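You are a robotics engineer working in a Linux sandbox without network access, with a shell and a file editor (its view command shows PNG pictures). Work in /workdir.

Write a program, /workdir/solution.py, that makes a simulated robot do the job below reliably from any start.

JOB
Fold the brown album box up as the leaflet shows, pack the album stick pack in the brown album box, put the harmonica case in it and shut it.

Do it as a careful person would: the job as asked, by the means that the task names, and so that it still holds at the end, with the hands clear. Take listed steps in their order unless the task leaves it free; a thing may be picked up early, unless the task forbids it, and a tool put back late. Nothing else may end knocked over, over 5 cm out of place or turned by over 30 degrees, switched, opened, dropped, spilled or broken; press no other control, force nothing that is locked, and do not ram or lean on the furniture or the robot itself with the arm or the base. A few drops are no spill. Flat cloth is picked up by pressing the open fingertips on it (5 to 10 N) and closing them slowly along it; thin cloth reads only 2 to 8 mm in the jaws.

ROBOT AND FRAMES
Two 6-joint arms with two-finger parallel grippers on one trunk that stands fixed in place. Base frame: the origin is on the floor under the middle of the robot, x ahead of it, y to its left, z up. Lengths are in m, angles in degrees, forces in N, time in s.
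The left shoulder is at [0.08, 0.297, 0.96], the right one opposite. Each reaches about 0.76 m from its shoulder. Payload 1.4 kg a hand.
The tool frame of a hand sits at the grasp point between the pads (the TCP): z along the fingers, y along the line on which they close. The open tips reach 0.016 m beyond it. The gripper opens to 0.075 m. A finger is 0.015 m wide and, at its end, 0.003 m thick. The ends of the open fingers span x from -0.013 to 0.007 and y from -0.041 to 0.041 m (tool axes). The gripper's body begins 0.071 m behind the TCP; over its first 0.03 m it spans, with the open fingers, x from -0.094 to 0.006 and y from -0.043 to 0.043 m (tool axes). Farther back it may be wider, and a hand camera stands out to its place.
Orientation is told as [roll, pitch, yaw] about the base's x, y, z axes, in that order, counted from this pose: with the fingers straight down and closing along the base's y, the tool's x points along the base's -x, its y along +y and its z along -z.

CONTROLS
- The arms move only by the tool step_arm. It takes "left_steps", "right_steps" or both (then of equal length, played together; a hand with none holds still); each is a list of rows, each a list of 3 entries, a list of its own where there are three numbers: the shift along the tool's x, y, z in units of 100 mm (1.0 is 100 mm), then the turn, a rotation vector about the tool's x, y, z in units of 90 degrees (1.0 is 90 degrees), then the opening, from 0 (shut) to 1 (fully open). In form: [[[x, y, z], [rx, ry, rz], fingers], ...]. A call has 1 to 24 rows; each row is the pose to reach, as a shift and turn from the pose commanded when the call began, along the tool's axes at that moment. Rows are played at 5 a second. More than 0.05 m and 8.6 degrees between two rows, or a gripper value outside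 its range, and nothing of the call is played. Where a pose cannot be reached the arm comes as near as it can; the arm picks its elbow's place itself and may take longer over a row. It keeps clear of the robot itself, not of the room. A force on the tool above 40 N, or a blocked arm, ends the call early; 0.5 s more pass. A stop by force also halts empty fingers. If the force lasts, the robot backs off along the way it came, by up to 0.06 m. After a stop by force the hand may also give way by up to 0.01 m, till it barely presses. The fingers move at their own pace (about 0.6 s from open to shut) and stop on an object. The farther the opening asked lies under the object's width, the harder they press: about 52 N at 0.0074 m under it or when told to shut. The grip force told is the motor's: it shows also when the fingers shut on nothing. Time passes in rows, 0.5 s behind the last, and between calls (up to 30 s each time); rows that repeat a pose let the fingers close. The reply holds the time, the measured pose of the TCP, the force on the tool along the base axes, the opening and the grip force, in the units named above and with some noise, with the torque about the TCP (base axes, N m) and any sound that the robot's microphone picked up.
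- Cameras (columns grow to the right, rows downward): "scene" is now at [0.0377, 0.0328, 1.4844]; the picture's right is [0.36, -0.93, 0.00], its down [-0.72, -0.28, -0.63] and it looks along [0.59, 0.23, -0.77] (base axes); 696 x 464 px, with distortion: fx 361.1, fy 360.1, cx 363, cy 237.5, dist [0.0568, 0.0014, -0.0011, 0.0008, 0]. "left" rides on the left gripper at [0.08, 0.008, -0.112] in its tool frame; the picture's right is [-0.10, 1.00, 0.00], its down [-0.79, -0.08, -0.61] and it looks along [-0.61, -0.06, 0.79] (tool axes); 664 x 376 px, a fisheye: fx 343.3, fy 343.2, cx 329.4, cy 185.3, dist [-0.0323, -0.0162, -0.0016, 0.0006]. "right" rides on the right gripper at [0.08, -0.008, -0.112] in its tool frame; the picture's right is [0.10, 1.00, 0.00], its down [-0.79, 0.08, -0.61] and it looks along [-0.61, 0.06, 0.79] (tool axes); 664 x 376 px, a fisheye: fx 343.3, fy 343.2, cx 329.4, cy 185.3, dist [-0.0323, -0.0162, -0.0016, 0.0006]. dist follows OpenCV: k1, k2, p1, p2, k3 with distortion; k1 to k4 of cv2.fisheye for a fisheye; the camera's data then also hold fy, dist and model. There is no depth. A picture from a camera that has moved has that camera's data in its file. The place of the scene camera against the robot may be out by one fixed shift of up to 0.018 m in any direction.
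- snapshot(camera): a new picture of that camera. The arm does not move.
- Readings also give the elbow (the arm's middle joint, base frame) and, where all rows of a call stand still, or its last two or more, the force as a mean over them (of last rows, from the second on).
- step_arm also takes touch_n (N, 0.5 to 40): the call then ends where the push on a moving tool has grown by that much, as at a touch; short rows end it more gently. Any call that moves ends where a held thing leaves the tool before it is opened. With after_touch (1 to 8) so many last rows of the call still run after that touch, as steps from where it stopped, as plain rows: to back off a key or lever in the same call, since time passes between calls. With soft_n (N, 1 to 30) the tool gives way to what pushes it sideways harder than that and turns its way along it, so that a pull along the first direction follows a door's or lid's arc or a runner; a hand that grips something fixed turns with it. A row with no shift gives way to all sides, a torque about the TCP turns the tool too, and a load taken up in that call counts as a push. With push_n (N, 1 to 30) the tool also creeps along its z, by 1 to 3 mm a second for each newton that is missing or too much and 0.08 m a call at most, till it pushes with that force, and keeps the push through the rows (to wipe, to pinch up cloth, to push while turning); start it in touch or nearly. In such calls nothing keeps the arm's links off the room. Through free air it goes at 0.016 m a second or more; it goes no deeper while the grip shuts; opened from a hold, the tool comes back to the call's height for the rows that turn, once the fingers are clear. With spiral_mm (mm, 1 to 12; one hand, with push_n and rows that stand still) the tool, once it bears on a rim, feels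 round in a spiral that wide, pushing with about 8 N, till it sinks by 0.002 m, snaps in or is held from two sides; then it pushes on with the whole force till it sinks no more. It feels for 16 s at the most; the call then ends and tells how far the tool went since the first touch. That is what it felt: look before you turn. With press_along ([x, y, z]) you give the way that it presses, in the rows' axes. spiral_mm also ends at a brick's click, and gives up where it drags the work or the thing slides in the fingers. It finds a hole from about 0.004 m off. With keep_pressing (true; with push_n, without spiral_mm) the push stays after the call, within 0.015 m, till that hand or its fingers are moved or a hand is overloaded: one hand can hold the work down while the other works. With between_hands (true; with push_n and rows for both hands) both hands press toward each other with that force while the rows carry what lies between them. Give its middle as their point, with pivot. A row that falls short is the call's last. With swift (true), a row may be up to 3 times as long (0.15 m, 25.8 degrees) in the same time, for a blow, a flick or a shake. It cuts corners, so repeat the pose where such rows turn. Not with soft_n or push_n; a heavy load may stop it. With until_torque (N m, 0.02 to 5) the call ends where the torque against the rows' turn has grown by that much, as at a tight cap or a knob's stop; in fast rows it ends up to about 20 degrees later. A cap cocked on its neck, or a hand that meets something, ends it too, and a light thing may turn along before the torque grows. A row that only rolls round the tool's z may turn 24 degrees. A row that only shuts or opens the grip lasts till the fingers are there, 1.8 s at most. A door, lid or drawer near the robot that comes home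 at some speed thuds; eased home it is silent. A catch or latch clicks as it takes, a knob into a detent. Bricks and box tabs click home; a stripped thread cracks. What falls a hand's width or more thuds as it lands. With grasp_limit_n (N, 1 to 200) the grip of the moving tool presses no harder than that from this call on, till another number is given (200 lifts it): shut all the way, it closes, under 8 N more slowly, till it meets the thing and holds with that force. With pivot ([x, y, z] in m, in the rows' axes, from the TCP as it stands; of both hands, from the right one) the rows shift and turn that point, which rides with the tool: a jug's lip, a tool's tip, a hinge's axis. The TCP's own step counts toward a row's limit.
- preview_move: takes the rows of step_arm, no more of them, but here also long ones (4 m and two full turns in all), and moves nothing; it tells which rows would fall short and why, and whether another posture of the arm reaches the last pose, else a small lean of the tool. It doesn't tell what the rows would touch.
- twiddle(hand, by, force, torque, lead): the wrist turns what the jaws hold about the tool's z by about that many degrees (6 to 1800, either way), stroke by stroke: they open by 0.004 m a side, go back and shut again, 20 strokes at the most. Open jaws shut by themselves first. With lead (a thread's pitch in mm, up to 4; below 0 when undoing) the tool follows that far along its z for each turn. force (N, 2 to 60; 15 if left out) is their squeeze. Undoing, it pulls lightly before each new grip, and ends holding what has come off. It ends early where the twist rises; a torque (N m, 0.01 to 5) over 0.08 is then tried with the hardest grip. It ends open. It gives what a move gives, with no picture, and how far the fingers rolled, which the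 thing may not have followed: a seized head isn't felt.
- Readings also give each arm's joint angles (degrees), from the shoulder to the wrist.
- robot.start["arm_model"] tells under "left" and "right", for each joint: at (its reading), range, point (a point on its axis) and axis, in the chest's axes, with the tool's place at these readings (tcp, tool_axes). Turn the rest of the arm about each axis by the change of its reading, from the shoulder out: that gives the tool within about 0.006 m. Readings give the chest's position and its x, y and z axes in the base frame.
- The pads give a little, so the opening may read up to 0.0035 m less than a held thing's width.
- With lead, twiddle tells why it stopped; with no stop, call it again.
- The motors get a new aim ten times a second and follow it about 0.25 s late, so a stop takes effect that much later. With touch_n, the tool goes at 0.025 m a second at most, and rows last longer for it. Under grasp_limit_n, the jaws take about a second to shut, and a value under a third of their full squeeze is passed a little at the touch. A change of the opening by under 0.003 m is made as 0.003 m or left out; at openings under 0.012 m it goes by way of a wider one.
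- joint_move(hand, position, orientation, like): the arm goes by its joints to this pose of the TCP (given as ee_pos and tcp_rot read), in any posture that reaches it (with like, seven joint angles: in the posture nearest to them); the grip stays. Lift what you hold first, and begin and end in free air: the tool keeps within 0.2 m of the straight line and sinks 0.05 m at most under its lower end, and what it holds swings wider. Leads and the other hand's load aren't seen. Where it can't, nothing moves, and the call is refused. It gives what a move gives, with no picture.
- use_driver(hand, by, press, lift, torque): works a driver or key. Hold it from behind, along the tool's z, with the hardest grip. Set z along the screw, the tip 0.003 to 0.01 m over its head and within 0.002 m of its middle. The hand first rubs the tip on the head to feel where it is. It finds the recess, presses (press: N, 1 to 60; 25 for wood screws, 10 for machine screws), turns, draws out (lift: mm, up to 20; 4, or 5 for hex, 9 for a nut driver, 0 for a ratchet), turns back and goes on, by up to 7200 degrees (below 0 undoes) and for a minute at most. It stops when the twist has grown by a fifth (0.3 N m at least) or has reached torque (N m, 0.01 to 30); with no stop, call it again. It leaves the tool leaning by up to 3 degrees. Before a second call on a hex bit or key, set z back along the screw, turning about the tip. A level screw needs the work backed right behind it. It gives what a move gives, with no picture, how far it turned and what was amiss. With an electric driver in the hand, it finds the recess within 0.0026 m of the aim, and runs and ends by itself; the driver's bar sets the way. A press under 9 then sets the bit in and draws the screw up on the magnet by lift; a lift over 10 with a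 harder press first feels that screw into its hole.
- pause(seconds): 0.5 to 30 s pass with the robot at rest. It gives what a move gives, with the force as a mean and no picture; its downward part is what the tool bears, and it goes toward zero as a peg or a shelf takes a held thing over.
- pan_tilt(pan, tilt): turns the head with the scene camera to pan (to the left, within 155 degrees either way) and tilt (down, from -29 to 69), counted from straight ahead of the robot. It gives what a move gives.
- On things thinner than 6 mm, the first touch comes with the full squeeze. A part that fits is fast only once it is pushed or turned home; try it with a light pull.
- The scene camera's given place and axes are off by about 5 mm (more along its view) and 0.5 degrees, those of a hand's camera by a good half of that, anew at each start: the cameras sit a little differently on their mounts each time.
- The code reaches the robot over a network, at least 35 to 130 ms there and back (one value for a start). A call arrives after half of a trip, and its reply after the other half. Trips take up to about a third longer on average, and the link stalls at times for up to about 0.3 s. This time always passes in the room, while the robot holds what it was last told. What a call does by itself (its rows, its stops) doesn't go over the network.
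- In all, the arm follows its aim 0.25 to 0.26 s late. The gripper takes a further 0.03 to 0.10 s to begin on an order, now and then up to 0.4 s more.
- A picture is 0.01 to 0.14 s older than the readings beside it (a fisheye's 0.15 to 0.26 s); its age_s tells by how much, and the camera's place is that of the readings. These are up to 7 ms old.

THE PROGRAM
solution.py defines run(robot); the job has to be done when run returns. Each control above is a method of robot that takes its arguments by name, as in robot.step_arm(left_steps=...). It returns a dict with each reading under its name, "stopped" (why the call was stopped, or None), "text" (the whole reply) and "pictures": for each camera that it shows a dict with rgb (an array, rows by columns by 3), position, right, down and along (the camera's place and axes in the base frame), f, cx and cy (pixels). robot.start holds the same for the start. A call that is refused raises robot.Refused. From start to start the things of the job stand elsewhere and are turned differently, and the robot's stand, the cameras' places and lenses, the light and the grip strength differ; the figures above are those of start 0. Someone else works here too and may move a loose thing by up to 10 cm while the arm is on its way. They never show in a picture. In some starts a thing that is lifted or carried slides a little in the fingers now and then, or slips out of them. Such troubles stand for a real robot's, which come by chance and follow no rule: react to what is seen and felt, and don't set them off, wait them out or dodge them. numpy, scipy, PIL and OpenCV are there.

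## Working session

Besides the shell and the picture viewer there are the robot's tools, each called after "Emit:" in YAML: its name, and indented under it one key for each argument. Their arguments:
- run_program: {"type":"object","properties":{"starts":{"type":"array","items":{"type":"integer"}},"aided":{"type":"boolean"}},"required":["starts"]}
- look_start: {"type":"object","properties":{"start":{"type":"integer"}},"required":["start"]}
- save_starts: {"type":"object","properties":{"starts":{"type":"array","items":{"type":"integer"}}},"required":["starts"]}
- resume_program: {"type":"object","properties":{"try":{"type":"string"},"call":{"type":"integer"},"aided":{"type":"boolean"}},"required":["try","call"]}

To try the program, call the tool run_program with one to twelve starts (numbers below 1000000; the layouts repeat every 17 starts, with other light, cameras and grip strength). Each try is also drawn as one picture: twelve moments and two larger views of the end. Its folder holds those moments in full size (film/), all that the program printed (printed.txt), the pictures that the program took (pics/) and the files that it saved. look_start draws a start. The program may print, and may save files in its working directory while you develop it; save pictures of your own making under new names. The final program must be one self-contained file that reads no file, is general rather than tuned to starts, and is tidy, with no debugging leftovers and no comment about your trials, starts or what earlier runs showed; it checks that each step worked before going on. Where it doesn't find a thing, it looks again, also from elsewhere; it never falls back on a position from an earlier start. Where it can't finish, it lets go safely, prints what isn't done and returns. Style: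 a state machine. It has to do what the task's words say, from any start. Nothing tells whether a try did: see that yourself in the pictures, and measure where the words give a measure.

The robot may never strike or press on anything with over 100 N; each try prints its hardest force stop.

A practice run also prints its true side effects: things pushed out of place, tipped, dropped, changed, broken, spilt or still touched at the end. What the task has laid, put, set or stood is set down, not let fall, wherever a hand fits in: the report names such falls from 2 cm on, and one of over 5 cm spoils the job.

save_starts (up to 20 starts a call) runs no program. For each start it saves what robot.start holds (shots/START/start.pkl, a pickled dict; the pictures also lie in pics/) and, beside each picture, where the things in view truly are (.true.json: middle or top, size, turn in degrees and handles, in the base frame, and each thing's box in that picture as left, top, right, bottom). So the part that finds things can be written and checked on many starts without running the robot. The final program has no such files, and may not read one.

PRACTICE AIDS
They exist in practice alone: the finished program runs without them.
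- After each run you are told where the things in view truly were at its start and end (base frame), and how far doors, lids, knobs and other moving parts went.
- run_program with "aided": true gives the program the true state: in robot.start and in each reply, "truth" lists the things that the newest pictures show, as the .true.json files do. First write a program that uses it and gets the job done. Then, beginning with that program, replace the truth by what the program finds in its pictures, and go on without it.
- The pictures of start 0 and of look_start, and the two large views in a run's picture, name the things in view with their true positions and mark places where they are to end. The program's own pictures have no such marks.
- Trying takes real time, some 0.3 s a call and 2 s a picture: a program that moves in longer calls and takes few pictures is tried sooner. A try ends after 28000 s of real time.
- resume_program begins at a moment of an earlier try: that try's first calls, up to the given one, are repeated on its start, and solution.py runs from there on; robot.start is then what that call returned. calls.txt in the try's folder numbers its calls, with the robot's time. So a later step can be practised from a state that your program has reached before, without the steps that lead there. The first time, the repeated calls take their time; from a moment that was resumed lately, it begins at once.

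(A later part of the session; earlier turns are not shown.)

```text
truly, at the start (base frame, m): brown album box middle [0.349, 0.063, 0.741], turned 42.0 degrees; album stick pack middle [0.507, -0.15, 0.749], turned 166.0 degrees; brown album box inside top [0.348, 0.064, 0.743], turned 42.0 degrees; harmonica case middle [0.6, -0.013, 0.751], turned 167.0 degrees; brown album box back wall middle [0.278, 0.142, 0.741], turned to -0.0 degrees (shut 90.0, open 0.0); brown album box right back ear middle [0.368, 0.222, 0.741], turned to 0.0 degrees (shut 90.0, open 0.0); brown album box right side middle [0.439, 0.144, 0.741], turned to 0.0 degrees (shut 90.0, open 0.0); brown album box lid middle [0.21, 0.217, 0.741], turned to 0.0 degrees (shut 90.0, open 0.0); brown album box left back ear middle [0.188, 0.06, 0.741], turned to 0.0 degrees (shut 90.0, open 0.0); brown album box left side middle [0.259, -0.018, 0.741], turned to 0.0 degrees (shut 90.0, open 0.0); brown album box right lid wing middle [0.29, 0.293, 0.741], turned to 0.0 degrees (shut 90.0, open 0.0); brown album box front wall middle [0.42, -0.016, 0.741], turned to -0.0 degrees (shut 90.0, open 0.0); brown album box left lid wing middle [0.126, 0.145, 0.741], turned to 0.0 degrees (shut 90.0, open 0.0); brown album box wall top middle [0.439, -0.037, 0.741], turned to -0.0 degrees (shut 90.0, open 0.0); brown album box right front ear middle [0.511, 0.064, 0.741], turned to -0.0 degrees (shut 90.0, open 0.0); brown album box left front ear middle [0.331, -0.098, 0.741], turned to -0.0 degrees (shut 90.0, open 0.0)
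truly, at the end (base frame, m): brown album box middle [0.459, -0.102, 0.741], turned 24.0 degrees; album stick pack middle [0.419, -0.109, 0.752], turned -64.0 degrees; brown album box inside top [0.458, -0.101, 0.743], turned 24.0 degrees; harmonica case middle [0.49, -0.082, 0.754], turned 118.0 degrees; album box leaflet middle [0.495, 0.389, 0.873], turned -45.0 degrees; teal band t-shirt middle [0.041, 0.775, 0.776], its own corners (two of the hem, then the upper outer ends) [[-0.018, 0.828, 0.745], [0.039, 0.783, 0.745], [0.006, 0.671, 0.745], [0.057, 0.868, 0.745]], the middle of its top edge [0.084, 0.699, 0.749], 21% lying open; shirt basket middle [0.032, 0.771, 0.785], turned -135.0 degrees
truly, parts that move: brown album box back wall turns from 90 (shut) to 0 (open) degrees: -0 at the start, -1.7 to 90.5 on the way, 87.6 at the end; brown album box right back ear turns from 90 (shut) to 0 (open) degrees: 0 at the start, -13.9 to 157.7 on the way, 89.5 at the end; brown album box right side turns from 90 (shut) to 0 (open) degrees: 0 at the start, 0 to 142.7 on the way, 89.6 at the end; brown album box lid turns from 90 (shut) to 0 (open) degrees: 0 at the start, -0.1 to 94.9 on the way, 94.9 at the end; brown album box left back ear turns from 90 (shut) to 0 (open) degrees: 0 at the start, -12.6 to 156.3 on the way, 89.4 at the end; brown album box left side turns from 90 (shut) to 0 (open) degrees: 0 at the start, 0 to 142 on the way, 90 at the end; brown album box right lid wing turns from 90 (shut) to 0 (open) degrees: 0 at the start, 0 to 161 on the way, 94.1 at the end; brown album box front wall turns from 90 (shut) to 0 (open) degrees: -0 at the start, -0 to 90.9 on the way, 89.5 at the end
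The box is folded, packed and shut.

start 71: the program ran to its end; ended at 1094 s after 497 calls; force stops 1, the hardest at 40 N; side effects: none; picture: runs/099_start71/film.png
truly, at the start (base frame, m): brown album box middle [0.417, 0.083, 0.741], turned 57.0 degrees; album stick pack middle [0.533, -0.17, 0.749], turned -127.0 degrees; brown album box inside top [0.415, 0.084, 0.743], turned 57.0 degrees; harmonica case middle [0.644, -0.05, 0.751], turned -38.0 degrees; brown album box right lid wing middle [0.299, 0.289, 0.741], turned to 0.0 degrees (shut 90.0, open 0.0); brown album box lid flap middle [0.16, 0.246, 0.741], turned to 0.0 degrees (shut 90.0, open 0.0); teal band t-shirt middle [0.112, 0.704, 0.776], its own corners (two of the hem, then the upper outer ends) [[0.053, 0.757, 0.745], [0.11, 0.712, 0.745], [0.077, 0.6, 0.745], [0.128, 0.798, 0.745]], the middle of its top edge [0.155, 0.629, 0.749], 21% lying open; shirt basket middle [0.103, 0.7, 0.785], turned -135.0 degrees; brown album box right back ear middle [0.393, 0.242, 0.741], turned to 0.0 degrees (shut 90.0, open 0.0); brown album box lid middle [0.242, 0.194, 0.741], turned to 0.0 degrees (shut 90.0, open 0.0); album box leaflet middle [0.565, 0.318, 0.873], turned -45.0 degrees; brown album box back wall middle [0.327, 0.14, 0.741], turned to -0.0 degrees (shut 90.0, open 0.0); brown album box right side middle [0.482, 0.185, 0.741], turned to 0.0 degrees (shut 90.0, open 0.0)
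truly, at the end (base frame, m): brown album box middle [0.485, -0.078, 0.741], turned 24.0 degrees; album stick pack middle [0.446, -0.086, 0.752], turned -65.0 degrees; brown album box inside top [0.484, -0.076, 0.743], turned 24.0 degrees; harmonica case middle [0.507, -0.051, 0.754], turned 114.0 degrees; shirt basket middle [0.103, 0.7, 0.785], turned -135.0 degrees
truly, parts that move: brown album box right lid wing turns from 90 (shut) to 0 (open) degrees: 0 at the start, 0 to 156.3 on the way, 91.5 at the end; brown album box lid flap turns from 90 (shut) to 0 (open) degrees: 0 at the start, -0.7 to 109.6 on the way, 84.8 at the end; brown album box right back ear turns from 90 (shut) to 0 (open) degrees: 0 at the start, -9.3 to 158.5 on the way, 89.4 at the end; brown album box lid turns from 90 (shut) to 0 (open) degrees: 0 at the start, -5.7 to 94.9 on the way, 94.9 at the end; brown album box back wall turns from 90 (shut) to 0 (open) degrees: -0 at the start, -0.7 to 90.5 on the way, 87.6 at the end; brown album box right side turns from 90 (shut) to 0 (open) degrees: 0 at the start, 0 to 139 on the way, 89.7 at the end; brown album box left side turns from 90 (shut) to 0 (open) degrees: 0 at the start, 0 to 142.8 on the way, 89.7 at the end; brown album box left back ear turns from 90 (shut) to 0 (open) degrees: 0 at the start, -14.3 to 156.5 on the way, 89.4 at the end
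The box is folded, packed and shut.

start 72: the program ran to its end; ended at 1150 s after 558 calls; force stops 1, the hardest at 40 N; side effects: none; picture: runs/099_start72/film.png
truly, at the start (base frame, m): brown album box middle [0.345, 0.139, 0.741], turned 53.0 degrees; album stick pack middle [0.515, -0.06, 0.749], turned 87.0 degrees; brown album box inside top [0.344, 0.14, 0.743], turned 53.0 degrees; harmonica case middle [0.607, -0.002, 0.751], turned -37.0 degrees; brown album box back wall middle [0.261, 0.204, 0.741], turned to -0.0 degrees (shut 90.0, open 0.0); brown album box right back ear middle [0.334, 0.299, 0.741], turned to 0.0 degrees (shut 90.0, open 0.0); brown album box right side middle [0.419, 0.235, 0.741], turned to 0.0 degrees (shut 90.0, open 0.0); album box leaflet middle [0.495, 0.389, 0.873], turned -45.0 degrees; brown album box lid middle [0.18, 0.265, 0.741], turned to 0.0 degrees (shut 90.0, open 0.0); brown album box right lid wing middle [0.245, 0.355, 0.741], turned to 0.0 degrees (shut 90.0, open 0.0); brown album box left back ear middle [0.187, 0.107, 0.741], turned to 0.0 degrees (shut 90.0, open 0.0); brown album box left side middle [0.271, 0.043, 0.741], turned to 0.0 degrees (shut 90.0, open 0.0); brown album box front wall middle [0.429, 0.075, 0.741], turned to -0.0 degrees (shut 90.0, open 0.0); brown album box right front ear middle [0.504, 0.17, 0.741], turned to -0.0 degrees (shut 90.0, open 0.0); brown album box left lid wing middle [0.11, 0.179, 0.741], turned to 0.0 degrees (shut 90.0, open 0.0); brown album box wall top middle [0.451, 0.058, 0.741], turned to -0.0 degrees (shut 90.0, open 0.0)
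truly, at the end (base frame, m): brown album box middle [0.47, -0.079, 0.741], turned 26.0 degrees; album stick pack middle [0.434, -0.088, 0.752], turned 115.0 degrees; brown album box inside top [0.47, -0.078, 0.743], turned 26.0 degrees; harmonica case middle [0.497, -0.055, 0.754], turned 117.0 degrees; album box leaflet middle [0.496, 0.389, 0.873], turned -45.0 degrees; teal band t-shirt middle [0.041, 0.775, 0.776], its own corners (two of the hem, then the upper outer ends) [[-0.018, 0.828, 0.745], [0.039, 0.783, 0.745], [0.007, 0.671, 0.745], [0.057, 0.868, 0.745]], the middle of its top edge [0.084, 0.699, 0.749], 21% lying open; shirt basket middle [0.033, 0.771, 0.785], turned -135.0 degrees
truly, parts that move: brown album box back wall turns from 90 (shut) to 0 (open) degrees: -0 at the start, -1.2 to 90.5 on the way, 87.6 at the end; brown album box right back ear turns from 90 (shut) to 0 (open) degrees: 0 at the start, -12.5 to 157.2 on the way, 89.4 at the end; brown album box right side turns from 90 (shut) to 0 (open) degrees: 0 at the start, 0 to 142 on the way, 89.7 at the end; brown album box lid turns from 90 (shut) to 0 (open) degrees: 0 at the start, -0.7 to 94.9 on the way, 94.9 at the end; brown album box right lid wing turns from 90 (shut) to 0 (open) degrees: 0 at the start, 0 to 161.5 on the way, 94.5 at the end; brown album box left back ear turns from 90 (shut) to 0 (open) degrees: 0 at the start, -17.5 to 157.6 on the way, 89.4 at the end; brown album box left side turns from 90 (shut) to 0 (open) degrees: 0 at the start, 0 to 142.5 on the way, 89.8 at the end; brown album box front wall turns from 90 (shut) to 0 (open) degrees: -0 at the start, -0 to 90.8 on the way, 89.4 at the end
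The box is folded, packed and shut.

start 73: the program ran to its end; ended at 1091 s after 532 calls; force stops 4, the hardest at 40 N; side effects: none; picture: runs/099_start73/film.png
truly, at the start (base frame, m): brown album box middle [0.358, 0.062, 0.741], turned 52.0 degrees; album stick pack middle [0.585, -0.154, 0.749], turned 17.0 degrees; brown album box inside top [0.357, 0.063, 0.743], turned 52.0 degrees; harmonica case middle [0.633, -0.07, 0.751], turned -50.0 degrees; brown album box right back ear middle [0.35, 0.223, 0.741], turned to 0.0 degrees (shut 90.0, open 0.0); brown album box right side middle [0.433, 0.157, 0.741], turned to 0.0 degrees (shut 90.0, open 0.0); brown album box back wall middle [0.275, 0.128, 0.741], turned to -0.0 degrees (shut 90.0, open 0.0); brown album box right lid wing middle [0.262, 0.28, 0.741], turned to 0.0 degrees (shut 90.0, open 0.0); brown album box lid middle [0.195, 0.191, 0.741], turned to 0.0 degrees (shut 90.0, open 0.0); brown album box right front ear middle [0.517, 0.09, 0.741], turned to -0.0 degrees (shut 90.0, open 0.0); album box leaflet middle [0.53, 0.353, 0.873], turned -45.0 degrees; brown album box front wall middle [0.441, -0.004, 0.741], turned to -0.0 degrees (shut 90.0, open 0.0); brown album box left back ear middle [0.2, 0.033, 0.741], turned to 0.0 degrees (shut 90.0, open 0.0); brown album box left side middle [0.283, -0.033, 0.741], turned to 0.0 degrees (shut 90.0, open 0.0); brown album box wall top middle [0.463, -0.021, 0.741], turned to -0.0 degrees (shut 90.0, open 0.0); brown album box left lid wing middle [0.124, 0.106, 0.741], turned to 0.0 degrees (shut 90.0, open 0.0)
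truly, at the end (base frame, m): brown album box middle [0.482, -0.088, 0.741], turned 25.0 degrees; album stick pack middle [0.443, -0.098, 0.752], turned 116.0 degrees; brown album box inside top [0.481, -0.086, 0.743], turned 25.0 degrees; harmonica case middle [0.508, -0.065, 0.754], turned 115.0 degrees; teal band t-shirt middle [0.077, 0.74, 0.776], its own corners (two of the hem, then the upper outer ends) [[0.017, 0.793, 0.745], [0.074, 0.747, 0.745], [0.042, 0.635, 0.745], [0.092, 0.833, 0.745]], the middle of its top edge [0.12, 0.664, 0.749], 21% lying open; shirt basket middle [0.068, 0.735, 0.785], turned -135.0 degrees; album box leaflet middle [0.53, 0.353, 0.873], turned -45.0 degrees
truly, parts that move: brown album box right back ear turns from 90 (shut) to 0 (open) degrees: 0 at the start, -11.1 to 158 on the way, 89.4 at the end; brown album box right side turns from 90 (shut) to 0 (open) degrees: 0 at the start, 0 to 141.3 on the way, 89.7 at the end; brown album box back wall turns from 90 (shut) to 0 (open) degrees: -0 at the start, -0.7 to 90.5 on the way, 87.6 at the end; brown album box right lid wing turns from 90 (shut) to 0 (open) degrees: 0 at the start, 0 to 161.3 on the way, 94.3 at the end; brown album box lid turns from 90 (shut) to 0 (open) degrees: 0 at the start, -3.6 to 94.9 on the way, 94.9 at the end; brown album box right front ear turns from 90 (shut) to 0 (open) degrees: -0 at the start, -10.8 to 147.6 on the way, 89.6 at the end; brown album box front wall turns from 90 (shut) to 0 (open) degrees: -0 at the start, -0.1 to 90.9 on the way, 89.4 at the end; brown album box left back ear turns from 90 (shut) to 0 (open) degrees: 0 at the start, -17.4 to 156.3 on the way, 89.4 at the end
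The box is folded, packed and shut.

start 79: the program ran to its end; ended at 1165 s after 565 calls; force stops 2, the hardest at 40 N; side effects: none; picture: runs/099_start79/film.png
truly, at the start (base frame, m): brown album box middle [0.4, 0.169, 0.741], turned 61.0 degrees; album stick pack middle [0.555, -0.097, 0.749], turned -173.0 degrees; brown album box inside top [0.398, 0.17, 0.743], turned 61.0 degrees; harmonica case middle [0.646, 0.053, 0.751], turned -166.0 degrees; brown album box back wall middle [0.307, 0.222, 0.741], turned to -0.0 degrees (shut 90.0, open 0.0); brown album box right back ear middle [0.367, 0.327, 0.741], turned to 0.0 degrees (shut 90.0, open 0.0); brown album box lid middle [0.219, 0.271, 0.741], turned to 0.0 degrees (shut 90.0, open 0.0); brown album box right lid wing middle [0.271, 0.369, 0.741], turned to 0.0 degrees (shut 90.0, open 0.0); brown album box right side middle [0.459, 0.275, 0.741], turned to 0.0 degrees (shut 90.0, open 0.0); brown album box left back ear middle [0.248, 0.116, 0.741], turned to 0.0 degrees (shut 90.0, open 0.0); brown album box left lid wing middle [0.162, 0.176, 0.741], turned to 0.0 degrees (shut 90.0, open 0.0); brown album box left side middle [0.34, 0.064, 0.741], turned to 0.0 degrees (shut 90.0, open 0.0); brown album box lid flap middle [0.135, 0.319, 0.741], turned to 0.0 degrees (shut 90.0, open 0.0); brown album box front wall middle [0.492, 0.117, 0.741], turned to -0.0 degrees (shut 90.0, open 0.0); brown album box right front ear middle [0.553, 0.222, 0.741], turned to -0.0 degrees (shut 90.0, open 0.0); brown album box wall top middle [0.517, 0.104, 0.741], turned to -0.0 degrees (shut 90.0, open 0.0)
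truly, at the end (base frame, m): brown album box middle [0.506, 0.043, 0.741], turned 23.0 degrees; album stick pack middle [0.463, 0.044, 0.752], turned -68.0 degrees; brown album box inside top [0.506, 0.045, 0.743], turned 23.0 degrees; harmonica case middle [0.533, 0.07, 0.754], turned 114.0 degrees; album box leaflet middle [0.568, 0.461, 0.873], turned -46.0 degrees; teal band t-shirt middle [0.112, 0.846, 0.776], its own corners (two of the hem, then the upper outer ends) [[0.053, 0.899, 0.745], [0.11, 0.853, 0.745], [0.077, 0.741, 0.745], [0.128, 0.939, 0.745]], the middle of its top edge [0.155, 0.77, 0.749], 21% lying open; shirt basket middle [0.103, 0.841, 0.785], turned -135.0 degrees
truly, parts that move: brown album box back wall turns from 90 (shut) to 0 (open) degrees: -0 at the start, -0.9 to 90.5 on the way, 87.6 at the end; brown album box right back ear turns from 90 (shut) to 0 (open) degrees: 0 at the start, -10.6 to 159.1 on the way, 89.4 at the end; brown album box lid turns from 90 (shut) to 0 (open) degrees: 0 at the start, -3.5 to 94.3 on the way, 94.3 at the end; brown album box right lid wing turns from 90 (shut) to 0 (open) degrees: 0 at the start, 0 to 169.9 on the way, 100.1 at the end; brown album box right side turns from 90 (shut) to 0 (open) degrees: 0 at the start, 0 to 141.1 on the way, 89.6 at the end; brown album box left back ear turns from 90 (shut) to 0 (open) degrees: 0 at the start, -7.7 to 150.6 on the way, 89.4 at the end; brown album box left lid wing turns from 90 (shut) to 0 (open) degrees: 0 at the start, 0 to 158.6 on the way, 93.5 at the end; brown album box left side turns from 90 (shut) to 0 (open) degrees: 0 at the start, 0 to 139.7 on the way, 89.6 at the end
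The box is folded, packed and shut.

start 80: the program ran to its end; ended at 1092 s after 519 calls; force stops 2, the hardest at 40 N; side effects: none; picture: runs/099_start80/film.png
truly, at the start (base frame, m): brown album box middle [0.347, 0.128, 0.741], turned 41.0 degrees; album stick pack middle [0.537, -0.05, 0.749], turned 77.0 degrees; brown album box inside top [0.346, 0.129, 0.743], turned 41.0 degrees; harmonica case middle [0.631, 0.054, 0.751], turned -36.0 degrees; brown album box back wall middle [0.277, 0.208, 0.741], turned to -0.0 degrees (shut 90.0, open 0.0); brown album box right back ear middle [0.368, 0.287, 0.741], turned to 0.0 degrees (shut 90.0, open 0.0); brown album box lid middle [0.21, 0.284, 0.741], turned to 0.0 degrees (shut 90.0, open 0.0); brown album box right lid wing middle [0.292, 0.359, 0.741], turned to 0.0 degrees (shut 90.0, open 0.0); brown album box right side middle [0.438, 0.208, 0.741], turned to 0.0 degrees (shut 90.0, open 0.0); brown album box left back ear middle [0.186, 0.128, 0.741], turned to 0.0 degrees (shut 90.0, open 0.0); brown album box left lid wing middle [0.125, 0.213, 0.741], turned to 0.0 degrees (shut 90.0, open 0.0); brown album box left side middle [0.256, 0.048, 0.741], turned to 0.0 degrees (shut 90.0, open 0.0); brown album box lid flap middle [0.147, 0.356, 0.741], turned to 0.0 degrees (shut 90.0, open 0.0); brown album box front wall middle [0.417, 0.048, 0.741], turned to -0.0 degrees (shut 90.0, open 0.0); album box leaflet middle [0.53, 0.424, 0.873], turned -45.0 degrees; brown album box right front ear middle [0.509, 0.127, 0.741], turned to -0.0 degrees (shut 90.0, open 0.0)
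truly, at the end (base frame, m): brown album box middle [0.494, -0.038, 0.741], turned 30.0 degrees; album stick pack middle [0.454, -0.053, 0.752], turned 119.0 degrees; brown album box inside top [0.493, -0.037, 0.743], turned 30.0 degrees; harmonica case middle [0.521, -0.011, 0.754], turned -59.0 degrees; album box leaflet middle [0.533, 0.426, 0.873], turned -46.0 degrees; teal band t-shirt middle [0.077, 0.811, 0.776], its own corners (two of the hem, then the upper outer ends) [[0.017, 0.863, 0.745], [0.074, 0.818, 0.745], [0.042, 0.706, 0.745], [0.092, 0.904, 0.745]], the middle of its top edge [0.12, 0.735, 0.749], 21% lying open; shirt basket middle [0.068, 0.806, 0.785], turned -135.0 degrees
truly, parts that move: brown album box back wall turns from 90 (shut) to 0 (open) degrees: -0 at the start, -3.1 to 90.5 on the way, 87.6 at the end; brown album box right back ear turns from 90 (shut) to 0 (open) degrees: 0 at the start, -12.8 to 158 on the way, 89.4 at the end; brown album box lid turns from 90 (shut) to 0 (open) degrees: 0 at the start, -0.2 to 94.9 on the way, 94.9 at the end; brown album box right lid wing turns from 90 (shut) to 0 (open) degrees: 0 at the start, -0.2 to 159.6 on the way, 93.1 at the end; brown album box right side turns from 90 (shut) to 0 (open) degrees: 0 at the start, 0 to 142.1 on the way, 89.7 at the end; brown album box left back ear turns from 90 (shut) to 0 (open) degrees: 0 at the start, -13.1 to 157.6 on the way, 89.5 at the end; brown album box left lid wing turns from 90 (shut) to 0 (open) degrees: 0 at the start, 0 to 160.4 on the way, 93.9 at the end; brown album box left side turns from 90 (shut) to 0 (open) degrees: 0 at the start, 0 to 142.2 on the way, 90.4 at the end
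The box is folded, packed and shut.

start 81: the program ran to its end; ended at 1032 s after 506 calls; force stops 1, the hardest at 40 N; side effects: none; picture: runs/099_start81/film.png
truly, at the start (base frame, m): brown album box middle [0.414, 0.234, 0.741], turned 37.0 degrees; album stick pack middle [0.547, 0.004, 0.749], turned 61.0 degrees; brown album box inside top [0.413, 0.235, 0.743], turned 37.0 degrees; harmonica case middle [0.652, 0.072, 0.751], turned -22.0 degrees; brown album box left back ear middle [0.254, 0.244, 0.741], turned to 0.0 degrees (shut 90.0, open 0.0); brown album box left side middle [0.318, 0.16, 0.741], turned to 0.0 degrees (shut 90.0, open 0.0); brown album box back wall middle [0.35, 0.318, 0.741], turned to -0.0 degrees (shut 90.0, open 0.0); brown album box left lid wing middle [0.199, 0.334, 0.741], turned to 0.0 degrees (shut 90.0, open 0.0); brown album box lid middle [0.289, 0.399, 0.741], turned to 0.0 degrees (shut 90.0, open 0.0); brown album box left front ear middle [0.383, 0.075, 0.741], turned to -0.0 degrees (shut 90.0, open 0.0); brown album box front wall middle [0.479, 0.149, 0.741], turned to -0.0 degrees (shut 90.0, open 0.0); brown album box right back ear middle [0.446, 0.391, 0.741], turned to 0.0 degrees (shut 90.0, open 0.0); brown album box right side middle [0.511, 0.307, 0.741], turned to 0.0 degrees (shut 90.0, open 0.0); brown album box wall top middle [0.496, 0.127, 0.741], turned to -0.0 degrees (shut 90.0, open 0.0); brown album box right lid wing middle [0.375, 0.468, 0.741], turned to 0.0 degrees (shut 90.0, open 0.0); brown album box inner wall middle [0.512, 0.105, 0.741], turned to 0.0 degrees (shut 90.0, open 0.0)
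truly, at the end (base frame, m): brown album box middle [0.513, 0.042, 0.741], turned 26.0 degrees; album stick pack middle [0.48, 0.028, 0.752], turned 115.0 degrees; brown album box inside top [0.513, 0.044, 0.743], turned 26.0 degrees; harmonica case middle [0.542, 0.065, 0.754], turned -63.0 degrees; album box leaflet middle [0.569, 0.463, 0.873], turned -46.0 degrees; teal band t-shirt middle [0.112, 0.846, 0.776], its own corners (two of the hem, then the upper outer ends) [[0.053, 0.899, 0.745], [0.109, 0.853, 0.745], [0.077, 0.741, 0.745], [0.127, 0.939, 0.745]], the middle of its top edge [0.155, 0.77, 0.749], 21% lying open; shirt basket middle [0.103, 0.841, 0.785], turned -135.0 degrees
truly, parts that move: brown album box left back ear turns from 90 (shut) to 0 (open) degrees: 0 at the start, -6.8 to 151.8 on the way, 89.4 at the end; brown album box left side turns from 90 (shut) to 0 (open) degrees: 0 at the start, 0 to 139.1 on the way, 90.1 at the end; brown album box back wall turns from 90 (shut) to 0 (open) degrees: -0 at the start, -1.1 to 90.5 on the way, 87.6 at the end; brown album box left lid wing turns from 90 (shut) to 0 (open) degrees: 0 at the start, 0 to 170.6 on the way, 100.3 at the end; brown album box lid turns from 90 (shut) to 0 (open) degrees: 0 at the start, -3.9 to 94.9 on the way, 94.9 at the end; brown album box left front ear turns from 90 (shut) to 0 (open) degrees: -0 at the start, -6.7 to 142.7 on the way, 89.6 at the end; brown album box front wall turns from 90 (shut) to 0 (open) degrees: -0 at the start, -0 to 91.3 on the way, 89.5 at the end; brown album box right back ear turns from 90 (shut) to 0 (open) degrees: 0 at the start, -7 to 157.8 on the way, 89.6 at the end
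The box is folded, packed and shut.

start 82: the program ran to its end; ended at 1019 s after 484 calls; force stops 2, the hardest at 40 N; side effects: none; picture: runs/099_start82/film.png
truly, at the start (base frame, m): brown album box middle [0.432, 0.086, 0.741], turned 43.0 degrees; album stick pack middle [0.564, -0.139, 0.749], turned -105.0 degrees; brown album box inside top [0.43, 0.088, 0.743], turned 43.0 degrees; harmonica case middle [0.692, -0.058, 0.751], turned 138.0 degrees; brown album box back wall middle [0.359, 0.164, 0.741], turned to -0.0 degrees (shut 90.0, open 0.0); brown album box lid middle [0.289, 0.237, 0.741], turned to 0.0 degrees (shut 90.0, open 0.0); brown album box left back ear middle [0.271, 0.08, 0.741], turned to 0.0 degrees (shut 90.0, open 0.0); brown album box right back ear middle [0.447, 0.246, 0.741], turned to 0.0 degrees (shut 90.0, open 0.0); brown album box left lid wing middle [0.207, 0.163, 0.741], turned to 0.0 degrees (shut 90.0, open 0.0); brown album box right lid wing middle [0.368, 0.315, 0.741], turned to 0.0 degrees (shut 90.0, open 0.0); brown album box left side middle [0.343, 0.003, 0.741], turned to 0.0 degrees (shut 90.0, open 0.0); brown album box right side middle [0.52, 0.169, 0.741], turned to 0.0 degrees (shut 90.0, open 0.0); brown album box lid flap middle [0.223, 0.307, 0.741], turned to 0.0 degrees (shut 90.0, open 0.0); brown album box front wall middle [0.505, 0.009, 0.741], turned to -0.0 degrees (shut 90.0, open 0.0); brown album box wall top middle [0.524, -0.011, 0.741], turned to -0.0 degrees (shut 90.0, open 0.0); brown album box left front ear middle [0.417, -0.075, 0.741], turned to -0.0 degrees (shut 90.0, open 0.0)
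truly, at the end (base frame, m): brown album box middle [0.502, -0.019, 0.741], turned 25.0 degrees; album stick pack middle [0.465, -0.029, 0.752], turned -66.0 degrees; brown album box inside top [0.501, -0.018, 0.743], turned 25.0 degrees; harmonica case middle [0.532, 0.012, 0.754], turned 114.0 degrees; shirt basket middle [0.138, 0.735, 0.785], turned -135.0 degrees
truly, parts that move: brown album box back wall turns from 90 (shut) to 0 (open) degrees: -0 at the start, -0.9 to 90.5 on the way, 87.6 at the end; brown album box lid turns from 90 (shut) to 0 (open) degrees: 0 at the start, -3.9 to 94.9 on the way, 94.9 at the end; brown album box left back ear turns from 90 (shut) to 0 (open) degrees: 0 at the start, -10.2 to 153.8 on the way, 89.4 at the end; brown album box right back ear turns from 90 (shut) to 0 (open) degrees: 0 at the start, -10.7 to 158.6 on the way, 89.6 at the end; brown album box left lid wing turns from 90 (shut) to 0 (open) degrees: 0 at the start, 0 to 157.2 on the way, 92.5 at the end; brown album box right lid wing turns from 90 (shut) to 0 (open) degrees: 0 at the start, 0 to 158.5 on the way, 92.9 at the end; brown album box left side turns from 90 (shut) to 0 (open) degrees: 0 at the start, 0 to 139.5 on the way, 89.8 at the end; brown album box right side turns from 90 (shut) to 0 (open) degrees: 0 at the start, 0 to 139.7 on the way, 89.7 at the end
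The box is folded, packed and shut.

start 83: the program ran to its end; ended at 1016 s after 473 calls; force stops 1, the hardest at 40 N; side effects: none; picture: runs/099_start83/film.png
truly, at the start (base frame, m): brown album box middle [0.42, 0.071, 0.741], turned 44.0 degrees; album stick pack middle [0.562, -0.223, 0.749], turned 72.0 degrees; brown album box inside top [0.419, 0.072, 0.743], turned 44.0 degrees; harmonica case middle [0.596, -0.094, 0.751], turned 129.0 degrees; brown album box back wall middle [0.346, 0.147, 0.741], turned to -0.0 degrees (shut 90.0, open 0.0); brown album box right back ear middle [0.433, 0.231, 0.741], turned to 0.0 degrees (shut 90.0, open 0.0); brown album box lid middle [0.275, 0.219, 0.741], turned to 0.0 degrees (shut 90.0, open 0.0); brown album box right lid wing middle [0.352, 0.299, 0.741], turned to 0.0 degrees (shut 90.0, open 0.0); brown album box left back ear middle [0.26, 0.062, 0.741], turned to 0.0 degrees (shut 90.0, open 0.0); brown album box right side middle [0.507, 0.156, 0.741], turned to 0.0 degrees (shut 90.0, open 0.0); brown album box left lid wing middle [0.194, 0.144, 0.741], turned to 0.0 degrees (shut 90.0, open 0.0); brown album box left side middle [0.334, -0.014, 0.741], turned to 0.0 degrees (shut 90.0, open 0.0); album box leaflet middle [0.565, 0.318, 0.873], turned -45.0 degrees; brown album box lid flap middle [0.208, 0.288, 0.741], turned to 0.0 degrees (shut 90.0, open 0.0); brown album box front wall middle [0.495, -0.005, 0.741], turned to -0.0 degrees (shut 90.0, open 0.0); brown album box right front ear middle [0.582, 0.079, 0.741], turned to -0.0 degrees (shut 90.0, open 0.0)
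truly, at the end (base frame, m): brown album box middle [0.485, -0.107, 0.741], turned 26.0 degrees; album stick pack middle [0.451, -0.119, 0.752], turned 115.0 degrees; brown album box inside top [0.484, -0.105, 0.743], turned 26.0 degrees; harmonica case middle [0.514, -0.086, 0.754], turned 115.0 degrees; teal band t-shirt middle [0.112, 0.704, 0.776], its own corners (two of the hem, then the upper outer ends) [[0.053, 0.757, 0.745], [0.11, 0.712, 0.745], [0.077, 0.6, 0.745], [0.128, 0.798, 0.745]], the middle of its top edge [0.155, 0.629, 0.749], 21% lying open; shirt basket middle [0.103, 0.7, 0.785], turned -135.0 degrees
truly, parts that move: brown album box back wall turns from 90 (shut) to 0 (open) degrees: -0 at the start, -1 to 90.5 on the way, 87.6 at the end; brown album box right back ear turns from 90 (shut) to 0 (open) degrees: 0 at the start, -11.8 to 156.9 on the way, 89.5 at the end; brown album box lid turns from 90 (shut) to 0 (open) degrees: 0 at the start, -4.3 to 94.9 on the way, 94.9 at the end; brown album box right lid wing turns from 90 (shut) to 0 (open) degrees: 0 at the start, 0 to 157.9 on the way, 92.5 at the end; brown album box left back ear turns from 90 (shut) to 0 (open) degrees: 0 at the start, -13.7 to 155.6 on the way, 89.5 at the end; brown album box right side turns from 90 (shut) to 0 (open) degrees: 0 at the start, 0 to 141.7 on the way, 89.7 at the end; brown album box left lid wing turns from 90 (shut) to 0 (open) degrees: 0 at the start, 0 to 158.7 on the way, 92.9 at the end; brown album box left side turns from 90 (shut) to 0 (open) degrees: 0 at the start, 0 to 141.2 on the way, 89.7 at the end
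The box is folded, packed and shut.
```

```bash
cd /workdir; sed -n '/^== lid 0/,$p' runs/099_start60/log.txt | cut -c1-200 | head -150
```

```text
== lid 0 call 412 t=848 back=2 beL=84 beR=91 flap=54 front=89 feL=90 feR=90 inner=94 sL=90 sR=89 top=85 wL=94 wR=94
PLACE [459.6  53.9  36.1] -> [480.   60.   24.1] 4 21 cpu 0
413 travel L w74
414 LOOK l ok 0.84 dbox[-3.4 -2.7 -0.8]
415 take L (-98,27,29) w32
416 take L (-98,28,28) w2 g60 box(462,56,36)
417 slide_box L (-71,40,28) w2 g59 box(481,61,25)
418 leave L (-71,41,28) w28
419 leave L (-69,43,83) w28
420 travel L w75
421 LOOK l ok 0.86 dbox[-1.6 -1.3 -0.6]
ROOM [('l', 1, 0), ('r', -1, 20)] '21') [479.6  59.9  24.2]
422 travel L w75
423 travel R w0 g45
424 LOOK r ok 0.83 dbox[ 0.3 -1.  -0.2]
425 travel L w75
426 LOOK l ok 0.86 dbox[-0.7 -2.2 -0.3]
427 travel L w0 g44
428 hold_down R B(1,89) A(1,89) th-40 w0 g45
429 hold_down R B(-1,60) A(-1,60) th-40 w0 g45
430 hold_down R B(-2,50) A(-2,50) th-40 w0 g45
431 hold_down R B(-8,49) A(-8,49) th-40 w0 g45
432 pry L B(236,16) A(236,16) th-50 w0 g44
433 pry L B(226,7) A(226,7) th-50 w0 g43
434 pry L B(223,-2) A(223,-2) th-50 w0 g43
435 pry L B(203,-2) A(203,-2) th-50 w0 g43
436 pry L B(144,137) A(144,137) th-50 w0 g43 lid=14
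437 pry L B(219,67) A(219,67) th-50 w0 g43 lid=-0
438 lift L B(191,9) A(191,9) th-50 w0 g43 back=10
439 lift L B(69,171) A(69,171) th-50 w0 g43 back=61 lid=11
440 lift L B(34,90) A(34,90) th-51 w0 g43 back=68 beL=88 lid=8
441 sweep L B(37,57) A(37,57) th-50 w0 g43 back=60 lid=5
442 sweep L B(26,60) A(26,60) th-49 w0 g44 back=69
443 sweep L B(11,63) A(11,63) th-47 w0 g43 back=82
444 sweep L B(1,61) A(1,61) th-45 w0 g43 back=90 beL=90
445 sweep L B(-11,119) A(-11,119) th-45 w0 g43 lid=10
446 sweep L B(-29,118) A(-29,118) th-46 w0 g43 lid=24
447 sweep L B(-43,108) A(-43,108) th-46 w0 g43 lid=36
448 sweep L B(-47,95) A(-47,95) th-47 w0 g43 lid=46
449 sweep L B(-44,93) A(-44,93) th-35 w0 g43
450 sweep L B(-43,91) A(18,47) th-36 w74
451 settle L B(-45,85) A(2,36) th-46 w68 lid=51
452 settle L B(-46,80) A(1,31) th-46 w68 lid=56
453 settle L B(-46,79) A(1,30) th-46 w68
454 settle L B(-47,72) A(1,24) th-45 w68 lid=64
455 lid R (-31,-141,92) w0 g46
== tuck 0 call 455 t=923 back=90 beL=90 beR=91 flap=53 front=89 feL=90 feR=90 inner=94 lid=64 sL=90 sR=89 top=85 wL=94 wR=94
456 LOOK r ok 0.61 dbox[-4.2 -3.4 -0.5] lid=64/64 beL=84/90 flap=49/53
457 tuck L (4,58,49) w68
458 tuck L (3,60,49) w68
459 LOOK r FAIL 0.60 dbox[-4.  -3.5 -0.7] lid=60/65 beL=84/90 flap=49/53
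460 watch_lid R (-43,-162,111) w0 g46
461 LOOK r FAIL 0.56 dbox[-4.  -3.4 -0.7] lid=60/65 beL=84/90 flap=49/53
462 leave L B(92,108) A(144,55) th-45 w75 back=49 lid=36 box(480,59,25)
463 let_go L (-4,199,83) w75 R (-43,-161,112) w0 g45
464 let_go R (-44,-160,111) w20
465 let_go R (-57,-187,138) w20
466 let_go L (-7,200,84) w75
467 let_go L (-6,226,112) w75
468 travel L w75
469 travel R w75
== check 0 call 469 t=951 back=49 beL=89 beR=91 flap=53 front=89 feL=90 feR=90 inner=94 lid=36 sL=90 sR=89 top=85 wL=94 wR=94
471 pan_tilt
473 GUESS s ok 0.90 back=48/49 lid=38/36 flap=55/53 [477.2  58.   24.5]
== lid 1 call 473 t=964 
ROOM [('l', 1, 0), ('r', -1, 20)] '21') [477.2  58.   24.5]
474 travel R w0 g45
475 LOOK r ok 0.84 dbox[-3.2 -1.  -0.3] beL=84/89
476 travel L w0 g40
477 hold_down R B(0,90) A(0,90) th-40 w0 g45
478 hold_down R B(-1,58) A(-1,58) th-40 w0 g45
479 hold_down R B(-2,50) A(-2,50) th-40 w0 g45
480 hold_down R B(-8,49) A(-8,49) th-40 w0 g45
481 sweep L B(27,58) A(27,58) th-47 w0 g40 back=56
482 sweep L B(13,61) A(13,61) th-45 w0 g40 back=69
483 sweep L B(2,63) A(2,63) th-45 w0 g41 back=77 lid=39
484 sweep L B(-8,62) A(-8,62) th-46 w0 g40 back=85 lid=44
485 sweep L B(-35,76) A(-35,76) th-42 w0 g40 back=90 lid=51
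486 sweep L B(-50,99) A(-50,99) th-33 w0 g40 back=87 lid=49
487 sweep L B(-50,98) A(12,56) th-34 w75 lid=53
488 settle L B(-52,99) A(-4,51) th-45 w67 back=90 lid=44
489 settle L B(-50,99) A(-4,49) th-47 w67
490 settle L B(-47,99) A(-3,49) th-49 w67 beL=93 beR=93
491 settle L B(-49,101) A(-4,48) th-50 w69 beL=102 beR=102
492 leave L B(93,106) A(145,55) th-45 w73 back=49 beL=89 lid=36
SETBACK ['wrapped', 'lid']
493 let_go L (-7,202,82) w73 R (3,-78,54) w0 g45
494 let_go R (3,-71,62) w20
495 let_go R (-11,-98,101) w20 beR=94
496 let_go L (-9,202,82) w73
497 let_go L (-7,230,109) w73
498 travel L w73
499 travel R w75
== check 1 call 499 t=1018 
501 pan_tilt
503 GUESS s ok 0.90 back=46/48 lid=39/36 flap=53/53 [477.2  58.7  24.6]
== lid 2 call 503 t=1031 
ROOM [('l', 1, 0), ('r', -1, 20)] '21') [477.2  58.7  24.6]
504 travel R w0 g45
505 LOOK r ok 0.83 dbox[-2.1 -3.6 -0.5] beL=84/89
506 travel L w0 g37
507 hold_down R B(-1,88) A(-1,88) th-40 w0 g45
508 hold_down R B(-1,58) A(-1,58) th-40 w0 g45
509 hold_down R B(-1,50) A(-1,50) th-40 w0 g46
510 hold_down R B(-6,48) A(-6,48) th-40 w0 g45
511 sweep L B(29,54) A(29,54) th-46 w0 g37 back=58
512 sweep L B(12,62) A(12,62) th-46 w0 g36 back=72
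513 sweep L B(0,63) A(0,63) th-46 w0 g37 back=81 lid=40
514 sweep L B(-8,63) A(-8,63) th-45 w0 g36 back=88 lid=42
515 sweep L B(-35,77) A(-35,77) th-43 w0 g37 back=90 lid=53
516 sweep L B(-50,98) A(-50,98) th-33 w0 g37 back=87 lid=50
517 sweep L B(-51,99) A(11,57) th-34 w75 lid=53
518 settle L B(-53,100) A(-5,52) th-45 w68 back=91 beL=92 lid=45
519 settle L B(-48,101) A(-3,51) th-48 w68
520 settle L B(-47,101) A(-3,50) th-50 w68 beL=100 beR=100
521 settle L B(-48,101) A(-4,50) th-50 w67 beL=110 beR=110
522 leave L B(92,106) A(144,53) th-45 w75 back=49 beL=89 lid=36
SETBACK ['wrapped', 'lid']
523 let_go L (-0,201,80) w75 R (9,-78,55) w0 g46 box(479,61,25)
524 let_go R (11,-78,59) w20
525 let_go R (-5,-104,98) w20 beR=93
526 let_go L (-1,200,79) w75
527 let_go L (-3,228,108) w75
528 travel L w75
529 travel R w75
== check 2 call 529 t=1089 
531 pan_tilt
533 GUESS s ok 0.90 back=47/49 lid=38/36 flap=55/53 [476.4  58.8  24.4]
== lid 3 call 533 t=1101 
ROOM [('l', 1, 0), ('r', -1, 20)] '21') [476.4  58.8  24.4]
534 travel R w0 g44
535 LOOK r ok 0.84 dbox[-2.2 -3.9 -0.8] beL=84/89
536 travel L w0 g45
537 hold_down R B(-0,87) A(-0,87) th-40 w0 g44
538 hold_down R B(-0,59) A(-0,59) th-40 w0 g44
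539 hold_down R B(-0,49) A(-0,49) th-40 w0 g44
540 hold_down R B(-4,48) A(-4,48) th-41 w0 g44
541 sweep L B(30,57) A(30,57) th-46 w0 g45 back=57
542 sweep L B(13,62) A(13,62) th-45 w0 g45 back=71
543 sweep L B(-1,63) A(-1,63) th-46 w0 g45 back=82 lid=41
544 sweep L B(-9,62) A(-9,62) th-46 w0 g45 back=89 lid=44
545 sweep L B(-35,77) A(-35,77) th-42 w0 g45 lid=53
546 sweep L B(-51,98) A(-51,98) th-33 w0 g45 lid=50
547 sweep L B(-51,97) A(11,55) th-34 w75 back=86 lid=55
548 settle L B(-51,99) A(-3,51) th-45 w68 back=91 beL=92 lid=45
549 settle L B(-47,100) A(-2,50) th-47 w68
550 settle L B(-46,100) A(-2,49) th-49 w68 beL=104 beR=104
551 settle L B(-45,101) A(-1,49) th-49 w68 beL=108 beR=108
552 leave L B(93,106) A(145,53) th-45 w75 back=50 beL=89 lid=36
SETBACK ['wrapped', 'lid']
```

```bash
cd /workdir; for s in 77 69 70 71 72 73 79 80 81 82 83; do echo "--- $s $(grep -c '^== lid' runs/099_start$s/log.txt) $(grep -c '^== tuck' runs/099_start$s/log.txt)"; sed -n '/^== lid 0/,$p' runs/099_start$s/log.txt | grep -m9 "pry L\|lift L\|ROOM" | tail -n 9| cut -c1-130 | grep -v "pry L.*w[01]$"; done
```

```text
--- 77 4 10
ROOM [('l', 1, 5), ('r', -1, 25)] '19') [503.1   1.3  29.5]
453 pry L B(236,11) A(236,11) th-50 w0 g44
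454 pry L B(225,7) A(225,7) th-50 w0 g44
455 pry L B(225,-1) A(225,-1) th-50 w0 g44
456 pry L B(197,1) A(197,1) th-50 w0 g43 back=4 flap=57
457 pry L B(140,132) A(140,132) th-50 w0 g44 back=35 flap=53 lid=12
458 pry L B(218,65) A(218,65) th-50 w0 g44 lid=0
459 lift L B(190,7) A(190,7) th-50 w0 g44 back=10
460 lift L B(70,171) A(70,171) th-50 w0 g43 back=60 lid=11
--- 69 1 1
ROOM [('l', 1, 15), ('r', -1, 25)] '19') [479.2  81.2  27.6]
576 pry L B(235,17) A(235,17) th-50 w0 g38
577 pry L B(224,8) A(224,8) th-50 w0 g39
578 pry L B(224,1) A(224,1) th-50 w0 g38
579 pry L B(202,3) A(202,3) th-50 w0 g38
580 pry L B(139,139) A(139,139) th-50 w0 g38 lid=13
581 pry L B(218,66) A(218,66) th-50 w0 g38 lid=-0
582 lift L B(190,11) A(190,11) th-50 w0 g39 back=11
583 lift L B(67,175) A(67,175) th-50 w0 g38 back=62 lid=11
--- 70 1 1
ROOM [('l', 1, 10), ('r', -1, 25)] '20') [ 459.6 -102.2   23.9]
443 pry L B(237,15) A(237,15) th-50 w0 g44
444 pry L B(226,7) A(226,7) th-50 w0 g44
445 pry L B(225,-0) A(225,-0) th-49 w0 g44
446 pry L B(197,2) A(197,2) th-50 w0 g44 flap=56 lid=6
447 pry L B(137,134) A(137,134) th-50 w0 g44 back=30 flap=53 lid=21
448 pry L B(217,68) A(217,68) th-50 w0 g44 lid=6
449 lift L B(190,12) A(190,12) th-50 w0 g44 back=8
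450 lift L B(69,172) A(69,172) th-50 w0 g43 back=55 lid=19
--- 71 1 1
ROOM [('l', 1, 15), ('r', -1, 25)] '19') [481.5 -81.8  28. ]
439 pry L B(236,14) A(236,14) th-50 w0 g40
440 pry L B(226,8) A(226,8) th-50 w0 g40
441 pry L B(224,1) A(224,1) th-50 w0 g40
442 pry L B(201,1) A(201,1) th-49 w0 g40 flap=57
443 pry L B(140,137) A(140,137) th-50 w0 g40 flap=55 lid=13
444 pry L B(219,68) A(219,68) th-50 w0 g40 lid=-0
445 lift L B(190,12) A(190,12) th-50 w0 g40 back=10
446 lift L B(70,173) A(70,173) th-50 w0 g39 back=61 lid=12
--- 72 1 1
ROOM [('l', 1, 15), ('r', -1, 25)] '17') [479.3 -81.1  28.2]
500 pry L B(237,15) A(237,15) th-50 w0 g39
501 pry L B(227,8) A(227,8) th-50 w0 g38
502 pry L B(224,0) A(224,0) th-50 w0 g38
503 pry L B(204,0) A(204,0) th-49 w0 g38
504 pry L B(145,141) A(145,141) th-50 w0 g39 lid=15
505 pry L B(218,67) A(218,67) th-50 w0 g39 lid=1
506 lift L B(189,9) A(189,9) th-50 w0 g38 back=10
507 lift L B(72,172) A(72,172) th-50 w0 g39 back=59 lid=13
--- 73 1 1
ROOM [('l', 1, 15), ('r', -1, 25)] '16') [479.5 -97.4  28.1]
477 pry L B(237,17) A(237,17) th-50 w0 g37
478 pry L B(227,7) A(227,7) th-50 w0 g37
479 pry L B(224,1) A(224,1) th-50 w0 g36
480 pry L B(197,3) A(197,3) th-50 w0 g37 back=5 flap=54
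481 pry L B(139,134) A(139,134) th-50 w0 g37 back=36 flap=48 lid=12
482 pry L B(219,68) A(219,68) th-49 w0 g37 lid=0
483 lift L B(190,10) A(190,10) th-50 w0 g37 back=10
484 lift L B(70,173) A(70,173) th-50 w0 g37 back=61 lid=11
--- 79 1 1
ROOM [('l', 1, -5), ('r', -1, 25)] '20') [500.2  58.   24.8]
505 pry L B(237,14) A(237,14) th-50 w0 g40
506 pry L B(227,8) A(227,8) th-50 w0 g39
507 pry L B(224,-0) A(224,-0) th-50 w0 g39
508 pry L B(203,0) A(203,0) th-50 w0 g39
509 pry L B(144,138) A(144,138) th-50 w0 g40 lid=14
510 pry L B(218,66) A(218,66) th-50 w0 g39 lid=-0
511 lift L B(191,9) A(191,9) th-50 w0 g39 back=10
512 lift L B(72,172) A(72,172) th-50 w0 g39 back=60 lid=11
--- 80 1 1
ROOM [('l', 1, 10), ('r', -1, 25)] '18') [497.9 -23.1  29.9]
459 pry L B(235,16) A(235,16) th-50 w0 g41
460 pry L B(226,8) A(226,8) th-50 w0 g41
461 pry L B(224,-0) A(224,-0) th-49 w0 g41
462 pry L B(197,2) A(197,2) th-50 w0 g41 flap=54 lid=5
463 pry L B(137,133) A(137,133) th-50 w0 g41 back=30 flap=51 lid=20
464 pry L B(219,68) A(219,68) th-50 w0 g40 lid=6
465 lift L B(189,9) A(189,9) th-50 w0 g41 back=8
466 lift L B(68,173) A(68,173) th-50 w0 g41 back=56 lid=19
--- 81 1 1
ROOM [('l', 1, 0), ('r', -1, 25)] '20') [498.9  39.   25.5]
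451 pry L B(234,16) A(234,16) th-50 w0 g46
452 pry L B(226,8) A(226,8) th-50 w0 g46
453 pry L B(223,-2) A(223,-2) th-50 w0 g46
454 pry L B(204,-1) A(204,-1) th-50 w0 g46
455 pry L B(143,138) A(143,138) th-50 w0 g46 lid=14
456 pry L B(219,68) A(219,68) th-49 w0 g47 lid=0
457 lift L B(188,12) A(188,12) th-50 w0 g47 back=10
458 lift L B(68,173) A(68,173) th-50 w0 g46 back=61 lid=11
--- 82 1 1
ROOM [('l', 1, 0), ('r', -1, 25)] '20') [501.2 -20.7  25.6]
426 pry L B(237,15) A(237,15) th-50 w0 g46
427 pry L B(226,8) A(226,8) th-50 w0 g46
428 pry L B(225,-0) A(225,-0) th-49 w0 g46
429 pry L B(201,0) A(201,0) th-49 w0 g46 flap=55
430 pry L B(142,137) A(142,137) th-50 w0 g46 flap=52 lid=12
431 pry L B(219,69) A(219,69) th-50 w0 g46 lid=-0
432 lift L B(192,10) A(192,10) th-50 w0 g46 back=11
433 lift L B(70,172) A(70,172) th-50 w0 g46 back=61 lid=11
--- 83 1 1
ROOM [('l', 1, 10), ('r', -1, 25)] '18') [481.9 -99.6  26.8]
418 pry L B(237,16) A(237,16) th-50 w0 g40
419 pry L B(227,8) A(227,8) th-50 w0 g41
420 pry L B(225,0) A(225,0) th-50 w0 g40
421 pry L B(197,2) A(197,2) th-50 w0 g40 back=5 flap=55
422 pry L B(139,134) A(139,134) th-50 w0 g40 back=36 flap=50 lid=12
423 pry L B(218,68) A(218,68) th-50 w0 g41 lid=0
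424 lift L B(190,11) A(190,11) th-50 w0 g40 back=10
425 lift L B(70,173) A(70,173) th-50 w0 g40 back=62 lid=11
```

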